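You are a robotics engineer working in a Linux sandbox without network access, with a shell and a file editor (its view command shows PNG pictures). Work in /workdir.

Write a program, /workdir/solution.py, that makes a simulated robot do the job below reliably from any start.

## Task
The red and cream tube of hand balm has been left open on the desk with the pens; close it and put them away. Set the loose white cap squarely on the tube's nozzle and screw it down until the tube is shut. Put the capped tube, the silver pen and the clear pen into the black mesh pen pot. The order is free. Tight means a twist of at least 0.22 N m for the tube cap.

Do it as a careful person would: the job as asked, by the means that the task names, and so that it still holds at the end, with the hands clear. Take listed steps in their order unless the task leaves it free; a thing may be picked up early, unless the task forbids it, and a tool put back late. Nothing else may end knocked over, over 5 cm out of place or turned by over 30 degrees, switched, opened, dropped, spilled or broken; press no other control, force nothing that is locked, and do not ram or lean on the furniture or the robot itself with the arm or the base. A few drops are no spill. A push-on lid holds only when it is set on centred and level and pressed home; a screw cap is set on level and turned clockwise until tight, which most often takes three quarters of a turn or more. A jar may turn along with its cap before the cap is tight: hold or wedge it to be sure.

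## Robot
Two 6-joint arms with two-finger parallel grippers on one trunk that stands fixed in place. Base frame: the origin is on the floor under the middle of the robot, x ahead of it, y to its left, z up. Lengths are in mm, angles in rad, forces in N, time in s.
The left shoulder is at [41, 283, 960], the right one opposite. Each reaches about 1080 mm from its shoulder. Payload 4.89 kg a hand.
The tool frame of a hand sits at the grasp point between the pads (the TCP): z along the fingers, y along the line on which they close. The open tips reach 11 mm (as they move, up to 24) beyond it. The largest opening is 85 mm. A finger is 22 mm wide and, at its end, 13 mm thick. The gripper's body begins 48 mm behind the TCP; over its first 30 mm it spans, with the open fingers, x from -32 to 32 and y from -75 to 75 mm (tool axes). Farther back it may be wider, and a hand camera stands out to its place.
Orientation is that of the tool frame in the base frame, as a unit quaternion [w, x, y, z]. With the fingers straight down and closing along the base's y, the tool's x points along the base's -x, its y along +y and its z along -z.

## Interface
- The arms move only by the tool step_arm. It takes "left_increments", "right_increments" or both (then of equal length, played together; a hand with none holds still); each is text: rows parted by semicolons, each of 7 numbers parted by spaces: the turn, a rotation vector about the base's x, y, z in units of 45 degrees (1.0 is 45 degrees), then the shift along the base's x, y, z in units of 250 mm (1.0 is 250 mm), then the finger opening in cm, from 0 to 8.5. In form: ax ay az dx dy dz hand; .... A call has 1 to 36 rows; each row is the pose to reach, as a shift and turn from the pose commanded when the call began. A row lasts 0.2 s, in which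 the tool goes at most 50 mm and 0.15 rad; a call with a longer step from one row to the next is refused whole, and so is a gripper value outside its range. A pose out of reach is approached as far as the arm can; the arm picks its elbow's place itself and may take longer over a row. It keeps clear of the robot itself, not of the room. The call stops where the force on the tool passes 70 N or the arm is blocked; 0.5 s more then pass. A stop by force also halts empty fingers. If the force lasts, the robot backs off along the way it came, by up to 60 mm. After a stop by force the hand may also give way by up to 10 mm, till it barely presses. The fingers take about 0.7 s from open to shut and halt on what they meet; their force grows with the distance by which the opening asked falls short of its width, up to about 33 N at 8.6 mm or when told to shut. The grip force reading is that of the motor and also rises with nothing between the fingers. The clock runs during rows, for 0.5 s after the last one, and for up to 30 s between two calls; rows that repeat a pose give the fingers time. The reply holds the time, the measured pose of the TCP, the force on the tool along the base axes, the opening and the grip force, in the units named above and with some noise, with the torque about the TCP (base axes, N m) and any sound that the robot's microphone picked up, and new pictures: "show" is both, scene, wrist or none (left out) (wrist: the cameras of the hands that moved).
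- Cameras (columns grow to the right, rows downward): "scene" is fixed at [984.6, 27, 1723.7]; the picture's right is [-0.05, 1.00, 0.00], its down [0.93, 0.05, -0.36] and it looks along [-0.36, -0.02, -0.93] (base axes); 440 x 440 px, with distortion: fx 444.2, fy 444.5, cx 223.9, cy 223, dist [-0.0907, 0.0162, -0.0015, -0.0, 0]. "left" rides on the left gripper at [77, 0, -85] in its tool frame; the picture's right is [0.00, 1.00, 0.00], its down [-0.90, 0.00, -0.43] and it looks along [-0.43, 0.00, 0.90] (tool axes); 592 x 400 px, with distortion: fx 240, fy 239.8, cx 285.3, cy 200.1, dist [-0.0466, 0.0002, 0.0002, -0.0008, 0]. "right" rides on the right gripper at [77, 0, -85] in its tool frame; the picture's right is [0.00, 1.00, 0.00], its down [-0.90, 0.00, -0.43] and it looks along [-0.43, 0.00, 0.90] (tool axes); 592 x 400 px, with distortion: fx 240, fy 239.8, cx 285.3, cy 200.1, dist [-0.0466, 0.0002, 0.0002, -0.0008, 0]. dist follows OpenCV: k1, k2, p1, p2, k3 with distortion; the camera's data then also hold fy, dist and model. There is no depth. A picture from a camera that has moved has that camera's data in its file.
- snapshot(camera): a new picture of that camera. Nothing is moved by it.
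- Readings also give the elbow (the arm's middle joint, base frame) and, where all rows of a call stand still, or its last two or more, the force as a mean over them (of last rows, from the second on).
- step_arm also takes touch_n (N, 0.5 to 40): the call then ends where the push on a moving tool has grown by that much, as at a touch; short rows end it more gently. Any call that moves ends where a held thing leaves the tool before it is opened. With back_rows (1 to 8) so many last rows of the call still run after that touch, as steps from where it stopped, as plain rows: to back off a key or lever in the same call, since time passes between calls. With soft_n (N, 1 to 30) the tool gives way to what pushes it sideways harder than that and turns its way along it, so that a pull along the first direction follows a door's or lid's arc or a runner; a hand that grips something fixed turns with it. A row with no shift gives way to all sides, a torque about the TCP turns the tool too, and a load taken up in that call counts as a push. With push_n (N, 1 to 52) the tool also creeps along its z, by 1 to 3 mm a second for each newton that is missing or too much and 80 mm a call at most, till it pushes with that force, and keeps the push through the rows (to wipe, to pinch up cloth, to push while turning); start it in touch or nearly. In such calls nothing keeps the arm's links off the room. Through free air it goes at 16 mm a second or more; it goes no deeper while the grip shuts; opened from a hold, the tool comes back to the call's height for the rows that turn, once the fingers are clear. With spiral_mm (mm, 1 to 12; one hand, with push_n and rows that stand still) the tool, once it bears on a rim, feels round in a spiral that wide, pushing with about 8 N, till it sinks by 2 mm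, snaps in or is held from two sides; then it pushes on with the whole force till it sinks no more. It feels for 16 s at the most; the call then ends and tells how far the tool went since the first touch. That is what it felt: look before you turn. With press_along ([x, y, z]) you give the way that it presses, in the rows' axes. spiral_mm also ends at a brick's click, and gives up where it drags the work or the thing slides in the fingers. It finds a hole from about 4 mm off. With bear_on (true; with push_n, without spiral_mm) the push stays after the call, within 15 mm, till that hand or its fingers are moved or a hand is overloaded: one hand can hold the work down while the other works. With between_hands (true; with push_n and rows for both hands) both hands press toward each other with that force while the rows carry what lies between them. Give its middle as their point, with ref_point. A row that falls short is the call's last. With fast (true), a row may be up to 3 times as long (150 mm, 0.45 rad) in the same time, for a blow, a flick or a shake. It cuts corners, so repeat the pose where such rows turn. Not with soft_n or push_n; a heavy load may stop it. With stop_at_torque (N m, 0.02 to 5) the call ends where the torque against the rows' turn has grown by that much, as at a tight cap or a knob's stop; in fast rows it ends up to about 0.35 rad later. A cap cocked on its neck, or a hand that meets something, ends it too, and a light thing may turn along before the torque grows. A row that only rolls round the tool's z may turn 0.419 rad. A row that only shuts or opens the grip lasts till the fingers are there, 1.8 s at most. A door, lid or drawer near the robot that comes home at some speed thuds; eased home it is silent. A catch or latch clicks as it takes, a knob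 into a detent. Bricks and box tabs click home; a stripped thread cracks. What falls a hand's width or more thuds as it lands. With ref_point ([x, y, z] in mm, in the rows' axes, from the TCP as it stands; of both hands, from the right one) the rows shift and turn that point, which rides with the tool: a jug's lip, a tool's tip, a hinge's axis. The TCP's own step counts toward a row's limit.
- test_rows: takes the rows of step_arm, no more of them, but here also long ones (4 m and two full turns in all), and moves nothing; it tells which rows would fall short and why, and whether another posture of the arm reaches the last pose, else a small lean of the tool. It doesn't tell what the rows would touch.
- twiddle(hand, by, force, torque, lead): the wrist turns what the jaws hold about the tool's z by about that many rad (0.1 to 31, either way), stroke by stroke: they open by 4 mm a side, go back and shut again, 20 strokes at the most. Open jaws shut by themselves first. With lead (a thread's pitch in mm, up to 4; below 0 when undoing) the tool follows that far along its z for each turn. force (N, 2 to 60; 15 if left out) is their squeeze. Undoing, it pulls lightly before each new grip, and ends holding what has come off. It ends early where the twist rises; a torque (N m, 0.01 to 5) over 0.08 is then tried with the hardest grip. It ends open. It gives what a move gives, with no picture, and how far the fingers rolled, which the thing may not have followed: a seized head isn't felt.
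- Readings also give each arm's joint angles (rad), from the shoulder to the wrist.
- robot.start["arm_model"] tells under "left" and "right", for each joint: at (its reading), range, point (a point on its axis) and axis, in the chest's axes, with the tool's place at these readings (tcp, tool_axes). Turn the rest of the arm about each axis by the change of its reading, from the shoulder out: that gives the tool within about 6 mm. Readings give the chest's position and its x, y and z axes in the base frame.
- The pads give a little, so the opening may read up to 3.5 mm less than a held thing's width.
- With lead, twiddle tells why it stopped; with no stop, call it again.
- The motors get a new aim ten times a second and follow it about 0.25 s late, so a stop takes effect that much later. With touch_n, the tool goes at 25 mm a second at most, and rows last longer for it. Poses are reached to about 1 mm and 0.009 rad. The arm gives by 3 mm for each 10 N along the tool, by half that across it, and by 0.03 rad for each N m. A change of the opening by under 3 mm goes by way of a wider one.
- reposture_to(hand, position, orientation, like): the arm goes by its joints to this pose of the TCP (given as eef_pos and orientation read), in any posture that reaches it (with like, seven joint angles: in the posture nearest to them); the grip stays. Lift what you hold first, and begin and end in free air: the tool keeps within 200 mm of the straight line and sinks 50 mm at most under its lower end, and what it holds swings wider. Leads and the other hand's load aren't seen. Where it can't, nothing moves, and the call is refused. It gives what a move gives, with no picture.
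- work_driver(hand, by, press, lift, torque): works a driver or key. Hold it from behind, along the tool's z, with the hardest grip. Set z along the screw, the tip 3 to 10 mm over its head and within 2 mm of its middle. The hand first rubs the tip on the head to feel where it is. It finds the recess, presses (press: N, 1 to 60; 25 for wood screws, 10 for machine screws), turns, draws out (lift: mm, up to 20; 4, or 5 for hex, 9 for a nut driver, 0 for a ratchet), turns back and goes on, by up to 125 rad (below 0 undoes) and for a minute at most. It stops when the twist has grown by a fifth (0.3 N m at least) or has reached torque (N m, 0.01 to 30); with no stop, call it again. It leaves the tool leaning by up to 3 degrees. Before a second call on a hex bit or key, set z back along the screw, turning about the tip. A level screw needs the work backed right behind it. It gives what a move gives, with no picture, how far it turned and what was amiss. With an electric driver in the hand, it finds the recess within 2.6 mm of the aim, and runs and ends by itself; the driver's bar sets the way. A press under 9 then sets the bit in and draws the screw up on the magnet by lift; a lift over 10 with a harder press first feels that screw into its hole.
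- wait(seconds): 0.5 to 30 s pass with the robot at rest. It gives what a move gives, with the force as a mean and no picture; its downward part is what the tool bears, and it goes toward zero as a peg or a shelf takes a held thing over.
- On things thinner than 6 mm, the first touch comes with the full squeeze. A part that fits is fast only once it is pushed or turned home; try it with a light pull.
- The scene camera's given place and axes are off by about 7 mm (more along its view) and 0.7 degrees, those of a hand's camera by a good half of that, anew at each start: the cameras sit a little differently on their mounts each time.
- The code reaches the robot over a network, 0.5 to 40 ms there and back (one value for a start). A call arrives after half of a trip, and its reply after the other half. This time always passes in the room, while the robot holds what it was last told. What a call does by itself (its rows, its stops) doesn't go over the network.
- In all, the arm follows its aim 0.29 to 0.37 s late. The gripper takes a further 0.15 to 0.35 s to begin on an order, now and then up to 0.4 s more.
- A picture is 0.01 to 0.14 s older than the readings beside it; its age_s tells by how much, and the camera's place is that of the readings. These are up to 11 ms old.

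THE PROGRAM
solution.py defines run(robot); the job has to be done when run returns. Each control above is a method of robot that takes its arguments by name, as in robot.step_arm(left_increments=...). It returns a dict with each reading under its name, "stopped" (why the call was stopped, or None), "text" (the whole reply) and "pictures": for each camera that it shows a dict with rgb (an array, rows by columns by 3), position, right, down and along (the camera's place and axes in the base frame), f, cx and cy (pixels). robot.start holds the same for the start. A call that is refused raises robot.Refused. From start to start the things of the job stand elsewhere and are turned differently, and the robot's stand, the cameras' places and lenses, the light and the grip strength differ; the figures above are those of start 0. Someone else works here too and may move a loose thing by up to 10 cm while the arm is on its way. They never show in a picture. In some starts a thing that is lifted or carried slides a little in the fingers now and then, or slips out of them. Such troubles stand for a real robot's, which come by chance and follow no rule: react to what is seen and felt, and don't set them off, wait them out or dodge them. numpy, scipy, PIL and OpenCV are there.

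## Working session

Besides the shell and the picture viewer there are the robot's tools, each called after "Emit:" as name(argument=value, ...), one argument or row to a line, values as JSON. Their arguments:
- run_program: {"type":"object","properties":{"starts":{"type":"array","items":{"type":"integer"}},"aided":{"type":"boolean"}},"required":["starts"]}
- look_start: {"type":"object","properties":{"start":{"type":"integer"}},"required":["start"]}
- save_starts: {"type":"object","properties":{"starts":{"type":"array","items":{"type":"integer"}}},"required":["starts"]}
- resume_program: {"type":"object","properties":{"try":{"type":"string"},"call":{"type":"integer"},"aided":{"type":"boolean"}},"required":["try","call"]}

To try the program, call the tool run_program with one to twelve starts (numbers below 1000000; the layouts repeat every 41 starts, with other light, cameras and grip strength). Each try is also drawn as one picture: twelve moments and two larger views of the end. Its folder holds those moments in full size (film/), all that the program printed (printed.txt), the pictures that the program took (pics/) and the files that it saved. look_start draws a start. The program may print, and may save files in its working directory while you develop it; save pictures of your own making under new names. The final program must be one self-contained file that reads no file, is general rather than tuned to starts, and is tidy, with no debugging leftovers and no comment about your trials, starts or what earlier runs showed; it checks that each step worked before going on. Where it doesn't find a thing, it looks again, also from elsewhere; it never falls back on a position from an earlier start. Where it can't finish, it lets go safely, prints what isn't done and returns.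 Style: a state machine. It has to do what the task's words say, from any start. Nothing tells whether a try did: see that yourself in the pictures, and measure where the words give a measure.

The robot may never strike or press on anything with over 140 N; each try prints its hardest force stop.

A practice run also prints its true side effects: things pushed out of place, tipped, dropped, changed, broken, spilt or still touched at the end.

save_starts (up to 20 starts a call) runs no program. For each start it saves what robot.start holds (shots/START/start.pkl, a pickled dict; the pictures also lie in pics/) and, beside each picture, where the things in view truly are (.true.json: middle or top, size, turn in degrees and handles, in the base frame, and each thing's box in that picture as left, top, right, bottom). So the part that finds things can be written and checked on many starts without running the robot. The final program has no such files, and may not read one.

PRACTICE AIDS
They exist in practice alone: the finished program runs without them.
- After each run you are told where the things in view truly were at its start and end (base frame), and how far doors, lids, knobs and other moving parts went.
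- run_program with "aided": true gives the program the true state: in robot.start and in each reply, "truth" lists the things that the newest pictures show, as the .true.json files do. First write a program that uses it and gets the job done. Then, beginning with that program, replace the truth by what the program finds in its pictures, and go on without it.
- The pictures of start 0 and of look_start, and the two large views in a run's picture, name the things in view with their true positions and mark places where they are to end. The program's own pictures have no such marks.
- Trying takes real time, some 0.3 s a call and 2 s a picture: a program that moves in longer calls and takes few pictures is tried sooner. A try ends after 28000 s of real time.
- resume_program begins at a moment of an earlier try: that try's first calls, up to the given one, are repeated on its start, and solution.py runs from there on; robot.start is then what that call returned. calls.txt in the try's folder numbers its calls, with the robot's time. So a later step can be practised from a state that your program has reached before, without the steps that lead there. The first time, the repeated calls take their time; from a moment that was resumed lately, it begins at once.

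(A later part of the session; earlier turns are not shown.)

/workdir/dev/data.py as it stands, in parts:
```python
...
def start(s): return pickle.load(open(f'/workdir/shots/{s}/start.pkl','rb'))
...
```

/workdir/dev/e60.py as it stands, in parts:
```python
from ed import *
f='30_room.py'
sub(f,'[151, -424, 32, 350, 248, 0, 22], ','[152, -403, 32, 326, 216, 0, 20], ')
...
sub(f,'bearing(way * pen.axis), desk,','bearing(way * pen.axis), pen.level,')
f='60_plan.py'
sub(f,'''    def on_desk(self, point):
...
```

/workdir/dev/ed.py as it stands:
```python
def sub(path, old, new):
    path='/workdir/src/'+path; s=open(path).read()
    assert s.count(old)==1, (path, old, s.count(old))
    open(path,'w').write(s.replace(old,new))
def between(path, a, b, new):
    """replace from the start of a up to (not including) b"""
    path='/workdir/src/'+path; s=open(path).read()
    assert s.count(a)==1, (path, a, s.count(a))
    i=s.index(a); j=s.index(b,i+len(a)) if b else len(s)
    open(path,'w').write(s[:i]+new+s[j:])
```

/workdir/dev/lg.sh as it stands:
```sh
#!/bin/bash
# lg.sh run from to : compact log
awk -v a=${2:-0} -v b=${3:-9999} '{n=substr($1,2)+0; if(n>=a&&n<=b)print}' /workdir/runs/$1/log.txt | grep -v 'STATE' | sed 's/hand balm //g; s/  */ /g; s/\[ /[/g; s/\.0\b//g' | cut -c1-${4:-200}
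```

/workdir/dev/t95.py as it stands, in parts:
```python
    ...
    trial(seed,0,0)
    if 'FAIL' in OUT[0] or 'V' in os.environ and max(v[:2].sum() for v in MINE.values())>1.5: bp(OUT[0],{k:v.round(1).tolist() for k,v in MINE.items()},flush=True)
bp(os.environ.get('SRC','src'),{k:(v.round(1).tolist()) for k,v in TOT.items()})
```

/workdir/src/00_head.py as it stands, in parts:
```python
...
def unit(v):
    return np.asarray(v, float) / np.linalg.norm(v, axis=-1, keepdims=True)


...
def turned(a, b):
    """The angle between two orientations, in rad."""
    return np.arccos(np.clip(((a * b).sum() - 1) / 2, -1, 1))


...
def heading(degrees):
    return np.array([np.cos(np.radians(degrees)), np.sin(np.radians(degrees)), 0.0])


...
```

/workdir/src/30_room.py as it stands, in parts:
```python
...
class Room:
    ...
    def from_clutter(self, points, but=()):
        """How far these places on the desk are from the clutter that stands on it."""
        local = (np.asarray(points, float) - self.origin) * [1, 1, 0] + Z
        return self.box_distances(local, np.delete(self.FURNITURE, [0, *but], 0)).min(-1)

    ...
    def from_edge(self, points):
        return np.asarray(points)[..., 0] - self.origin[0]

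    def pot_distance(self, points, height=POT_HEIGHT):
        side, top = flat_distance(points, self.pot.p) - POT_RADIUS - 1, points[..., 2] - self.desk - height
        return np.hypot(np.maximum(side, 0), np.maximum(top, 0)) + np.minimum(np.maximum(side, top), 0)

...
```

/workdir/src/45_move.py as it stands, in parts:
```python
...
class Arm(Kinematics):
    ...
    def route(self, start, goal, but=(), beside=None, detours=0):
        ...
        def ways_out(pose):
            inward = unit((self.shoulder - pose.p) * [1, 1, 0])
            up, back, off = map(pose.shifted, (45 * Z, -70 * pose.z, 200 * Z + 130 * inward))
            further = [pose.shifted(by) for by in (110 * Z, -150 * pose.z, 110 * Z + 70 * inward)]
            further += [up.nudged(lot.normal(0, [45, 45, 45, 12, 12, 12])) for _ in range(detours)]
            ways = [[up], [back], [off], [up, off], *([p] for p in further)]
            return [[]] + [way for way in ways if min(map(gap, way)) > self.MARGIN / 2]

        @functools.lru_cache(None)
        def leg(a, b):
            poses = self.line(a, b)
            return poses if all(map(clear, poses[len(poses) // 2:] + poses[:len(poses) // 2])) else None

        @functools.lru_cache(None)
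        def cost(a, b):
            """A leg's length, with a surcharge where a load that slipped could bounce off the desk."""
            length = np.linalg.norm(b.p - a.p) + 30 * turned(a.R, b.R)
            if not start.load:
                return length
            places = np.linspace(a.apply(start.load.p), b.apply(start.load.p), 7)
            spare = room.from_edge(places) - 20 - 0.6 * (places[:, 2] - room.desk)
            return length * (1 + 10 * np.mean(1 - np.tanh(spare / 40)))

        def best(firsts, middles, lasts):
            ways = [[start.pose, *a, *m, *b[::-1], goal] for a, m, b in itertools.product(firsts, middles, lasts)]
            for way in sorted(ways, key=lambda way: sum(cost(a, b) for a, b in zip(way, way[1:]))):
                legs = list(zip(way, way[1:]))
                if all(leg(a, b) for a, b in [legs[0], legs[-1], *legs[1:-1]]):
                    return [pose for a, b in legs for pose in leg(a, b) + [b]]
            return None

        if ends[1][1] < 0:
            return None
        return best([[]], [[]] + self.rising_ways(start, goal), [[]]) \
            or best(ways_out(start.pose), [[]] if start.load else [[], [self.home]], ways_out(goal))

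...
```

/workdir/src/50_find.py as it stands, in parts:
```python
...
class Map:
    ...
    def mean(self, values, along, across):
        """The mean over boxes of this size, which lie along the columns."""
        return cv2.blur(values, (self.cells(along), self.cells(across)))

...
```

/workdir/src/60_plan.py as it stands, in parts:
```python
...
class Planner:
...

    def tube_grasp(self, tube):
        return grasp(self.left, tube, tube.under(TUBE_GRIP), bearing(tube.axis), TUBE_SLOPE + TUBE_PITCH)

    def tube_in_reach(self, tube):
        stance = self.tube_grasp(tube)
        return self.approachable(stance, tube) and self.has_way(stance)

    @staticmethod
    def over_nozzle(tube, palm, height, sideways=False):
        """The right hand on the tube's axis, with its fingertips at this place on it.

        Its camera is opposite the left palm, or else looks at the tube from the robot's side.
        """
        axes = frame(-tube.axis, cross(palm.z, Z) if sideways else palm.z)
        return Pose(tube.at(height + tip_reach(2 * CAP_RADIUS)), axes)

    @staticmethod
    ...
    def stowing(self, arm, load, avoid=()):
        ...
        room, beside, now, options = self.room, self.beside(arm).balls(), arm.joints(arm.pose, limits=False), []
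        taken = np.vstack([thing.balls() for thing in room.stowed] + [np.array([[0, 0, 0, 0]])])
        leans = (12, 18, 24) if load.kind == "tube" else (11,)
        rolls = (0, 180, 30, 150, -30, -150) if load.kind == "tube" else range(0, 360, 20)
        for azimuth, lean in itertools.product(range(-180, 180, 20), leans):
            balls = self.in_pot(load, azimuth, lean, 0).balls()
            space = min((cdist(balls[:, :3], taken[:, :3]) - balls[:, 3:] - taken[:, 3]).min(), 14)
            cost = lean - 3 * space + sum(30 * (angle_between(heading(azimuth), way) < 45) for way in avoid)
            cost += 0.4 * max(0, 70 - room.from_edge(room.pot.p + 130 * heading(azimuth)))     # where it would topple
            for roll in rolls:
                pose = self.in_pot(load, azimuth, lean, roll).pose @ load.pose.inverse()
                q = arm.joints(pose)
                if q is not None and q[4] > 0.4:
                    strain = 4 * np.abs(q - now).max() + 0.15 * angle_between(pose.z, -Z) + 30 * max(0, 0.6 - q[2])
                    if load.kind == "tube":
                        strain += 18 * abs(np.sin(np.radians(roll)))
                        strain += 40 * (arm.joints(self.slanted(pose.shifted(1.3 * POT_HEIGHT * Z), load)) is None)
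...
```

```bash
cd /workdir/dev; python3 - <<'E'
from ed import *
sub('30_room.py', '''    def pot_distance(self, points''', '''    def from_loss(self, points):
        """How far these places are from where a fallen thing is lost: the floor, the clutter, the desk's back."""
        inside = self.from_edge(points)
        return np.minimum.reduce([inside, 370 - inside, self.from_clutter(points, self.BEDS[1:]) + 45])

    def pot_distance(self, points''')
between('45_move.py', '''        @functools.lru_cache(None)
        def cost(a, b):''', '''    @staticmethod
    def rising_ways''', '''        @functools.lru_cache(None)
        def cost(a, b):
            """A leg's length, with a surcharge where a load that fell could be lost. A steep pen topples over."""
            length = np.linalg.norm(b.p - a.p) + 30 * turned(a.R, b.R)
            if not start.load:
                return length
            first, last = (replace(start, pose=pose).held for pose in (a, b))
            places, axes = np.linspace(first.p, last.p, 7), unit(np.linspace(first.axis, last.axis, 7) + 1e-6)
            landings = places + 0.6 * first.length * axes[:, 2:] * unit(axes * [1, 1, 0])
            spare = room.from_loss(landings) - 20 - (0.3 if first.length else 0.6) * (places[:, 2] - room.desk)
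            return length * (1 + 10 * np.mean(1 - np.tanh(spare / 40)))

        def best(ways):
            plans = [list(zip([start.pose, *way], [*way, goal])) for way in ways]
            for legs in sorted(plans, key=lambda legs: sum(cost(a, b) for a, b in legs)):
                if all(leg(a, b) for a, b in [legs[0], legs[-1], *legs[1:-1]]):
                    return [pose for a, b in legs for pose in leg(a, b) + [b]]
            return None

        if ends[1][1] < 0:
            return None
        rising, middles = self.rising_ways(start, goal), [[]] if start.load else [[], [self.home]]
        return (None if rising else best([[]])) or best(
            rising + [a + m + b[::-1] for a, m, b in itertools.product(ways_out(start.pose), middles, ways_out(goal))])

''')
sub('60_plan.py', "cost += 0.4 * max(0, 70 - room.from_edge(room.pot.p + 130 * heading(azimuth)))", "cost += 0.4 * max(0, 70 - room.from_loss(room.pot.p + 130 * heading(azimuth)))")
E
grep -n "def between" -A8 ed.py; sed -n '/def route/,/-- moving/p' ../src/45_move.py | tail -32; export OMP_NUM_THREADS=1;  V=1 python3 t95.py 0:30:2 &  V=1 python3 t95.py 1:30:2; wait
```

```text
5:def between(path, a, b, new):
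6-    """replace from the start of a up to (not including) b"""
7-    path='/workdir/src/'+path; s=open(path).read()
8-    assert s.count(a)==1, (path, a, s.count(a))
9-    i=s.index(a); j=s.index(b,i+len(a)) if b else len(s)
10-    open(path,'w').write(s[:i]+new+s[j:])
                return length
            first, last = (replace(start, pose=pose).held for pose in (a, b))
            places, axes = np.linspace(first.p, last.p, 7), unit(np.linspace(first.axis, last.axis, 7) + 1e-6)
            landings = places + 0.6 * first.length * axes[:, 2:] * unit(axes * [1, 1, 0])
            spare = room.from_loss(landings) - 20 - (0.3 if first.length else 0.6) * (places[:, 2] - room.desk)
            return length * (1 + 10 * np.mean(1 - np.tanh(spare / 40)))

        def best(ways):
            plans = [list(zip([start.pose, *way], [*way, goal])) for way in ways]
            for legs in sorted(plans, key=lambda legs: sum(cost(a, b) for a, b in legs)):
                if all(leg(a, b) for a, b in [legs[0], legs[-1], *legs[1:-1]]):
                    return [pose for a, b in legs for pose in leg(a, b) + [b]]
            return None

        if ends[1][1] < 0:
            return None
        rising, middles = self.rising_ways(start, goal), [[]] if start.load else [[], [self.home]]
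        return (None if rising else best([[]])) or best(
            rising + [a + m + b[::-1] for a, m, b in itertools.product(ways_out(start.pose), middles, ways_out(goal))])

    @staticmethod
    def rising_ways(start, goal):
        """Ways for a load to get up to a higher goal: at once, or else under the goal or beside it."""
        if not start.load:
            return []
        low, high = (replace(start, pose=pose).held.balls()[:, 2].min() for pose in (start.pose, goal))
        rise, besides = (high - low) * Z, [100 * heading(yaw) for yaw in range(-135, 136, 45)]
        ways = [[goal.shifted(beside - rise), goal.shifted(beside)] for beside in besides]
        ways += [[start.pose.shifted(rise + part * (goal.p - start.pose.p) * [1, 1, 0])] for part in (0, 0.25, 0.5)]
        return ways + [[goal.shifted(-rise)]] if rise[2] > 30 else []

    # ------------------------------------------------------------------------------------------ moving
7 ok   {'cap': [0.0, 0.0, 26.0], 'tube': [0.0, 0.0, 33.0], 'tube+': [0.5, 0.0, 16.0], 'pen': [1.9, 0.1, 73.0]}
src {'cap': [1.0, 0.0, 348.0], 'tube': [0.0, 0.0, 423.0], 'tube+': [2.5, 0.5, 265.0], 'pen': [0.6, 0.2, 1018.0]}
src {'tube': [0.0, 0.1, 406.0], 'cap': [0.7, 0.0, 319.0], 'tube+': [2.5, 1.0, 253.0], 'pen': [1.9, 0.8, 1008.0]}
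```

```bash
cd /workdir/dev; export OMP_NUM_THREADS=1; sed -i "s/max(v\[:2\].sum() for v in MINE.values())>1.5/max(v[:2].sum() for v in MINE.values())>float(os.environ['V'])/" t95.py; V=0.3 python3 t95.py 0:30:2 &  V=0.3 python3 t95.py 1:30:2; wait;  (for k in 0 1; do python3 t94.py $k:30:2 & done; wait) | sort -n
```

```text
2 ok   {'cap': [0.0, 0.0, 29.0], 'tube': [0.0, 0.0, 30.0], 'tube+': [0.0, 0.0, 19.0], 'pen': [0.6, 0.0, 80.0]}
7 ok   {'cap': [0.0, 0.0, 26.0], 'tube': [0.0, 0.0, 33.0], 'tube+': [0.5, 0.0, 16.0], 'pen': [1.9, 0.1, 73.0]}
6 ok   {'cap': [0.0, 0.0, 26.0], 'tube': [0.0, 0.0, 30.0], 'tube+': [0.4, 0.1, 17.0], 'pen': [0.0, 0.0, 68.0]}
9 ok   {'tube': [0.0, 0.1, 34.0], 'cap': [0.0, 0.0, 21.0], 'tube+': [0.2, 0.2, 18.0], 'pen': [0.0, 0.0, 81.0]}
15 ok   {'tube': [0.0, 0.0, 25.0], 'cap': [0.0, 0.0, 19.0], 'tube+': [0.2, 0.3, 15.0], 'pen': [0.0, 0.0, 54.0]}
17 ok   {'cap': [0.0, 0.0, 26.0], 'tube': [0.0, 0.0, 19.0], 'tube+': [0.6, 0.0, 18.0], 'pen': [0.0, 0.0, 75.0]}
20 ok   {'cap': [0.1, 0.0, 21.0], 'tube': [0.0, 0.0, 18.0], 'tube+': [0.4, 0.1, 18.0], 'pen': [0.0, 0.0, 58.0]}
22 ok   {'cap': [0.1, 0.0, 22.0], 'tube': [0.0, 0.0, 28.0], 'tube+': [0.3, 0.2, 17.0], 'pen': [0.0, 0.0, 65.0]}
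25 ok   {'cap': [0.1, 0.0, 20.0], 'tube': [0.0, 0.0, 24.0], 'tube+': [0.0, 0.0, 21.0], 'pen': [0.0, 0.6, 82.0]}
27 ok   {'cap': [0.0, 0.0, 20.0], 'tube': [0.0, 0.0, 23.0], 'tube+': [0.4, 0.1, 18.0], 'pen': [0.0, 0.0, 66.0]}
28 ok   {'cap': [0.1, 0.0, 20.0], 'tube': [0.0, 0.0, 30.0], 'tube+': [0.6, 0.0, 14.0], 'pen': [0.0, 0.0, 70.0]}
src {'cap': [1.0, 0.0, 348.0], 'tube': [0.0, 0.0, 423.0], 'tube+': [2.5, 0.5, 265.0], 'pen': [0.6, 0.2, 1018.0]}
29 ok   {'tube': [0.0, 0.0, 25.0], 'cap': [0.0, 0.0, 19.0], 'tube+': [0.2, 0.3, 16.0], 'pen': [0.0, 0.0, 51.0]}
src {'tube': [0.0, 0.1, 406.0], 'cap': [0.7, 0.0, 319.0], 'tube+': [2.5, 1.0, 253.0], 'pen': [1.9, 0.8, 1008.0]}
0 ok  5s sh2 | tube n5 top131 lean9-20 az-20 edge101 | pen n22 top156 lean11-90 az-60 edge78 | pen n6 top115 lean11-11 az100 edge95
1 ok  5s sh2 | tube n6 top115 lean26-26 az-60 edge152 | pen n23 top244 lean21-90 az113 edge103 | pen n27 top154 lean11-90 az-20 edge113
2 ok  7s sh3 | tube n6 top115 lean26-26 az-60 edge110 | pen n33 top244 lean3-90 az-159 edge94 | pen n11 top154 lean68-90 az71 edge138
3 ok  6s sh2 | tube n6 top133 lean20-24 az-65 edge95 | pen n6 top115 lean11-11 az80 edge99 | pen n5 top115 lean11-11 az-40 edge89
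4 ok  5s sh3 | tube n5 top115 lean26-26 az160 edge203 | pen n6 top115 lean11-11 az120 edge209 | pen n5 top115 lean11-11 az-60 edge163
5 ok  4s sh2 | tube n5 top131 lean12-21 az-42 edge116 | pen n20 top244 lean34-90 az82 edge93 | pen n6 top115 lean11-11 az0 edge122
6 ok  4s sh2 | tube n12 top147 lean14-21 az-46 edge103 | pen n6 top115 lean11-11 az100 edge100 | pen n20 top154 lean37-90 az50 edge118
7 ok  5s sh2 | tube n11 top148 lean11-19 az-44 edge101 | pen n27 top244 lean5-90 az112 edge100 | pen n24 top162 lean28-90 az-23 edge128
8 ok  11s sh2 | tube n11 top115 lean25-26 az-86 edge118 | pen n21 top154 lean23-90 az-41 edge113 | pen n15 top143 lean24-87 az-43 edge98
9 ok  6s sh3 | tube n13 top148 lean10-21 az-42 edge150 | pen n32 top244 lean9-90 az41 edge100 | pen n5 top115 lean11-11 az-0 edge89
10 ok  8s sh3 | tube n6 top115 lean26-26 az-60 edge122 | pen n21 top131 lean4-90 az-107 edge126 | pen n11 top156 lean11-53 az-20 edge95
11 ok  4s sh2 | tube n5 top130 lean24-24 az-68 edge71 | pen n6 top115 lean11-11 az80 edge71 | pen n6 top115 lean11-11 az-19 edge83
12 ok  5s sh2 | tube n6 top115 lean26-26 az-40 edge109 | pen n6 top115 lean11-11 az100 edge109 | pen n6 top115 lean11-11 az0 edge120
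13 ok  4s sh2 | tube n6 top115 lean26-26 az-60 edge102 | pen n6 top115 lean11-11 az100 edge107 | pen n5 top115 lean11-11 az-100 edge124
14 ok  6s sh2 | tube n5 top130 lean16-22 az-64 edge129 | pen n17 top187 lean23-90 az84 edge115 | pen n5 top115 lean11-11 az-100 edge149
15 ok  3s sh0 | tube n11 top147 lean14-23 az-25 edge75 | pen n6 top115 lean11-11 az-60 edge69 | pen n6 top115 lean11-11 az20 edge81
16 ok  6s sh2 | tube n13 top115 lean26-26 az-114 edge132 | pen n5 top115 lean11-11 az40 edge93 | pen n6 top115 lean11-11 az120 edge151
17 ok  6s sh3 | tube n7 top136 lean3-19 az101 edge96 | pen n25 top159 lean17-90 az31 edge80 | pen n5 top115 lean11-11 az-21 edge112
18 ok  5s sh2 | tube n13 top115 lean21-25 az-82 edge109 | pen n23 top142 lean6-90 az31 edge108 | pen n5 top115 lean11-11 az-40 edge120
19 ok  12s sh3 | tube n11 top115 lean25-26 az-86 edge127 | pen n6 top115 lean11-11 az80 edge141 | pen n10 top151 lean11-38 az-40 edge84
20 ok  5s sh2 | tube n13 top171 lean24-26 az-68 edge98 | pen n6 top115 lean11-11 az80 edge96 | pen n5 top115 lean11-11 az-40 edge93
21 ok  5s sh3 | tube n5 top130 lean19-23 az-67 edge121 | pen n6 top115 lean11-11 az80 edge130 | pen n18 top130 lean23-90 az38 edge144
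22 ok  4s sh2 | tube n12 top147 lean21-24 az-66 edge97 | pen n21 top154 lean16-90 az-35 edge104 | pen n18 top138 lean10-85 az55 edge111
23 ok  5s sh2 | tube n5 top115 lean26-26 az140 edge171 | pen n5 top115 lean11-11 az-40 edge133 | pen n20 top156 lean38-90 az133 edge184
24 ok  11s sh2 | tube n11 top115 lean25-26 az-86 edge114 | pen n21 top154 lean23-90 az-41 edge110 | pen n8 top134 lean21-56 az-32 edge96
25 ok  17s sh3 | tube n7 top115 lean26-26 az-140 edge152 | pen n5 top115 lean11-11 az20 edge119 | pen n20 top130 lean5-90 az-64 edge153
26 ok  6s sh2 | tube n6 top115 lean26-26 az-80 edge125 | pen n18 top155 lean30-90 az64 edge122 | pen n5 top115 lean11-11 az-40 edge123
27 ok  7s sh2 | tube n13 top171 lean24-26 az-68 edge89 | pen n6 top115 lean11-11 az80 edge91 | pen n6 top115 lean11-11 az-20 edge102
28 ok  5s sh2 | tube n5 top129 lean7-18 az126 edge134 | pen n21 top225 lean10-72 az-40 edge103 | pen n5 top115 lean11-11 az-100 edge174
29 ok  4s sh1 | tube n12 top147 lean14-23 az-24 edge95 | pen n5 top115 lean11-11 az21 edge88 | pen n5 top115 lean11-11 az-60 edge114
```

```bash
cd /workdir/dev; python3 - <<'E'
from ed import *
sub('45_move.py', '''            spare = room.from_loss(landings) - 20 - (0.3 if first.length else 0.6) * (places[:, 2] - room.desk)
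''', '''            scatter = {"pen": 0.3, "cap": 0.6, "tube": np.interp(axes[:, 2], [0.9, 0.97], [0.4, 1.0])}[first.kind]
            spare = room.from_loss(landings) - 20 - scatter * (places[:, 2] - room.desk)
''')
E
export OMP_NUM_THREADS=1; V=0.35 python3 t95.py 0:30:2 &  V=0.35 python3 t95.py 1:30:2; wait
```

```text
2 ok   {'cap': [0.0, 0.0, 29.0], 'tube': [0.0, 0.0, 30.0], 'tube+': [0.0, 0.0, 19.0], 'pen': [0.6, 0.0, 80.0]}
7 ok   {'cap': [0.0, 0.0, 26.0], 'tube': [0.0, 0.0, 33.0], 'tube+': [0.1, 0.0, 17.0], 'pen': [1.9, 0.1, 73.0]}
6 ok   {'cap': [0.0, 0.0, 26.0], 'tube': [0.0, 0.0, 30.0], 'tube+': [0.4, 0.1, 17.0], 'pen': [0.0, 0.0, 68.0]}
11 ok   {'cap': [0.0, 0.0, 16.0], 'tube': [0.0, 0.0, 24.0], 'tube+': [0.7, 0.1, 18.0], 'pen': [0.0, 0.0, 54.0]}
17 ok   {'cap': [0.0, 0.0, 26.0], 'tube': [0.0, 0.0, 19.0], 'tube+': [0.6, 0.0, 18.0], 'pen': [0.0, 0.0, 75.0]}
20 ok   {'cap': [0.1, 0.0, 21.0], 'tube': [0.0, 0.0, 18.0], 'tube+': [0.4, 0.1, 18.0], 'pen': [0.0, 0.0, 58.0]}
22 ok   {'cap': [0.1, 0.0, 22.0], 'tube': [0.0, 0.0, 28.0], 'tube+': [0.3, 0.2, 17.0], 'pen': [0.0, 0.0, 65.0]}
25 ok   {'cap': [0.1, 0.0, 20.0], 'tube': [0.0, 0.0, 24.0], 'tube+': [0.0, 0.0, 21.0], 'pen': [0.0, 0.6, 82.0]}
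27 ok   {'cap': [0.0, 0.0, 20.0], 'tube': [0.0, 0.0, 23.0], 'tube+': [0.4, 0.1, 18.0], 'pen': [0.0, 0.0, 66.0]}
28 ok   {'cap': [0.1, 0.0, 20.0], 'tube': [0.0, 0.0, 30.0], 'tube+': [0.6, 0.0, 14.0], 'pen': [0.0, 0.0, 70.0]}
src {'cap': [1.0, 0.0, 348.0], 'tube': [0.0, 0.0, 423.0], 'tube+': [2.3, 0.5, 263.0], 'pen': [0.6, 0.2, 1018.0]}
src {'tube': [0.0, 0.1, 406.0], 'cap': [0.7, 0.0, 319.0], 'tube+': [2.2, 0.3, 255.0], 'pen': [1.9, 0.8, 1008.0]}
```

```bash
cd /workdir/dev; for r in "036_start166 met.something" "036_start169 would.not.go" "036_start178 missed" "036_start165 no.longer" "036_start174 no.longer"; do set -- $r; echo "== $1"; grep -v STATE ../runs/$1/log.txt | grep -B${B:-4} -A1 "$2" | sed 's/hand balm //g; s/  */ /g; s/\[ /[/g' | cut -c1-190; done; ./lg.sh 036_start169 | grep " pre \| set \|in hand" | head -24 | cut -c1-150
```

```text
== 036_start166
[239 472s] seen <pot [799.1 -145.8 752.9] ax 0/0 s 0.77> <pen [994.6 -35.4 757.4] ax 36/90 s 0.45 L153> <pen [871.7 -7.6 757.4] ax 76/90 s 0.44 L153> []
[242 480s] pen <pen [875.3 -3.6 757.4] ax -105/90 s 1.00 L148> -0.68042
[242 480s] take right ([863.2 -49.4 778.9] z 75/18 x 75)
[245 490s] again <pen [875.3 -3.6 757.4] ax -105/90 s 1.00 L148> <pen [875.3 -3.6 757.4] ax -105/90 s 1.00 L148>
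[250 497s] PRINT Setback: the fingers met something over the pen.
[258 512s] seen <pot [799.5 -145.4 752.9] ax 0/0 s 0.73> <pen [994.6 -35.4 757.4] ax 36/90 s 0.45 L153> <pen [871.7 -7.6 757.4] ax 76/90 s 0.43 L153> []
[261 520s] pen <pen [874.9 -3. 757.4] ax -104/90 s 1.00 L149> -1.0300369
[261 520s] take right ([863. -49.3 778.9] z 76/18 x 76)
[264 531s] again <pen [874.9 -3. 757.4] ax -104/90 s 1.00 L149> <pen [875.4 -3.1 757.4] ax -105/90 s 1.00 L149>
[267 535s] PRINT Setback: the fingers met something over the pen.
[274 549s] seen <pot [799.4 -145.4 752.9] ax 0/0 s 0.75> <pen [994.6 -35.4 757.4] ax 36/90 s 0.45 L153> <pen [871.7 -7.6 757.4] ax 76/90 s 0.43 L153> []
== 036_start169
[142 259s] pre 57.29 tube:[787.0, 138.0, 815.0]t14 tube cap:[784.0, 126.0, 884.0]t11
[143 262s] set False 46.77 tube:[787.0, 138.0, 815.0]t14 tube cap:[784.0, 128.0, 874.0]t11 [0.1, 0.0, 0.3]
[147 267s] pre 56.74 tube:[787.0, 138.0, 815.0]t14 tube cap:[782.0, 119.0, 882.0]t12
[148 270s] set False 46.86 tube:[787.0, 138.0, 815.0]t14 tube cap:[783.0, 120.0, 872.0]t12 [0.1, 0.0, -0.8]
[149 271s] PRINT Setback: the cap would not go onto the nozzle.
[152 278s] call step_arm stopped in row 10 (right hand): the held thing left the tool; the commanded pose is now the measured one ['heard: thud']
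== 036_start178
[139 291s] shift right ([955.1 -161.3 778. ] z 84/12 x -96) ([825.7 -254.7 778. ] z 75/12 x -105)
[141 296s] again <pen [955.6 -156.4 757.3] ax 96/90 s 1.00 L149> <pen [955.1 -156.5 757.3] ax 96/90 s 1.00 L149>
[147 305s] touch [0.1 -0.5 0.3]
[151 311s] grip 0.00
[151 311s] PRINT Setback: the right fingers missed the pen.
[158 325s] seen <pot [817.3 -87.1 752.8] ax 0/0 s 0.94> <pen [977.7 -86.4 757.3] ax 104/90 s 0.45 L153> <pen [967.2 36.6 757.3] ax 32/90 s 0.45 L153> []
== 036_start165
[160 315s] seen <pot [794. -29.8 753.2] ax 0/0 s 0.86> <pen [918.6 123.3 757.7] ax 88/90 s 0.45 L153> <pen [876.3 -168.9 757.7] ax 104/90 s 0.45 L153> []
[163 322s] pen <pen [878.3 -170.5 757.7] ax 104/90 s 1.00 L146> 0.52387106
[163 322s] take right ([867. -125.3 779.2] z -76/18 x -76)
[165 326s] again <pen [878.3 -170.5 757.7] ax 104/90 s 1.00 L146> <pen [881.7 -169.6 757.7] ax 105/90 s 0.00 L146>
[165 326s] PRINT Setback: the pen is no longer where it was.
[171 337s] seen <pot [793.7 -29.9 753.2] ax 0/0 s 0.90> <pen [918.7 125.8 757.7] ax 88/90 s 0.45 L153> <pen [894.7 -101.1 757.7] ax 112/90 s 0.45 L153> []
== 036_start174
[130 270s] seen <pot [813. -130.9 752.8] ax 0/0 s 0.95> <pen [930.1 -98.3 757.3] ax 60/90 s 0.45 L153> <pen [989.6 -8.1 757.3] ax 176/90 s 0.45 L153> []
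[133 278s] pen <pen [929. -98.2 757.3] ax -121/90 s 1.00 L144> -0.6257684
[133 278s] shift right ([936.7 -85.3 778.3] z 59/12 x 59) ([959.5 -134. 778.3] z 60/12 x 60)
[137 290s] again <pen [929. -98.2 757.3] ax -121/90 s 1.00 L144> <pen [932.9 -100.5 757.3] ax -120/90 s 0.00 L144>
[137 290s] PRINT Setback: the pen is no longer where it was.
[145 306s] seen <pot [813.1 -130.4 752.8] ax 0/0 s 0.93> <pen [989.6 -8.1 757.3] ax 176/90 s 0.45 L153> <pen [939.2 -150.3 757.3] ax 52/90 s 0.45 L153> []
[110 208s] tube in hand <tube [-15. -0.4 16.6] ax 0/84 s 0.90> ([-17.5 -0.3 17.7] z -1/97 x -90) 0.56
[114 213s] cap in hand <cap [0.1 -0.6 16.5] ax -72/179 s 1.00> ([0. -0.6 16.7] z -95/0 x -90) 0.92
[117 217s] pre 56.94 tube:[787, 138, 815]t12 tube cap:[783, 123, 883]t12
[118 220s] set False 47.07 tube:[787, 138, 815]t12 tube cap:[784, 126, 873]t12 [1.2, 0.1, 0.5]
[122 226s] pre 57.46 tube:[787, 138, 815]t12 tube cap:[784, 124, 884]t12
[123 229s] set False 46.44 tube:[787, 138, 815]t12 tube cap:[784, 126, 873]t12 [-0.5, 0.1, 0.1]
[127 234s] pre 57.55 tube:[787, 138, 815]t12 tube cap:[783, 120, 883]t12
[128 237s] set False 47.05 tube:[787, 138, 815]t12 tube cap:[782, 122, 873]t12 [-0.1, -0.5, 0.2]
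[132 242s] pre 56.82 tube:[787, 138, 815]t12 tube cap:[785, 122, 883]t12
[133 245s] set False 45.99 tube:[787, 138, 815]t14 tube cap:[785, 125, 872]t12 [-1.8, 0.2, 0]
[137 250s] pre 56.94 tube:[787, 138, 815]t14 tube cap:[781, 124, 883]t12
[138 254s] set False 46.53 tube:[787, 138, 815]t14 tube cap:[781, 126, 873]t12 [0.2, 1.1, -0.1]
[142 259s] pre 57.29 tube:[787, 138, 815]t14 tube cap:[784, 126, 884]t11
[143 262s] set False 46.77 tube:[787, 138, 815]t14 tube cap:[784, 128, 874]t11 [0.1, 0, 0.3]
[147 267s] pre 56.74 tube:[787, 138, 815]t14 tube cap:[782, 119, 882]t12
[148 270s] set False 46.86 tube:[787, 138, 815]t14 tube cap:[783, 120, 872]t12 [0.1, 0, -0.8]
[257 492s] tube in hand <tube [-15.1 -0.2 16.4] ax 0/84 s 0.94> ([-18.7 0.1 18.7] z -0/95 x -90) 0.86
[261 497s] cap in hand <cap [-0.1 0.2 16.3] ax -90/180 s 1.00> ([-0.3 0.2 16.4] z -128/0 x -90) 0.86
[264 501s] pre 56.00 tube:[787, 137, 818]t12 tube cap:[784, 125, 881]t10
[265 504s] set True 49.78 tube:[787, 136, 818]t11 tube cap:[784, 126, 874]t11 [-0.4, 0.4, 0.5]
[272 538s] tube in hand <tube [-18.7 0.1 18.7] ax -0/85 s 0.86> ([-18.5 -0. 17.5] z -0/96 x -90) 0.88
```

```bash
cd /workdir; ls; cat build.sh; wc -l src/*.py
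```

```text
build.sh
dev
pics
runs
shots
solution.py
src
src_bak_1507
src_bak_1745
src_bak_2230
start0
summ.py
#!/bin/bash
# ./build.sh dev [experiment] | final
cd /workdir
if [ "$1" = final ]; then cat src/[0-9]*.py | grep -v '#DEV' > solution.py; else cat src/[0-9]*.py dev/devtail.py ${2:+dev/$2.py} > solution.py; fi
python3 -c "import ast;ast.parse(open('/workdir/solution.py').read())" && wc -l solution.py
   124 src/00_head.py
   151 src/10_view.py
   205 src/30_room.py
   105 src/40_arm.py
   248 src/45_move.py
   201 src/50_find.py
   225 src/55_fit.py
   377 src/60_plan.py
   595 src/70_job.py
  2231 total
```

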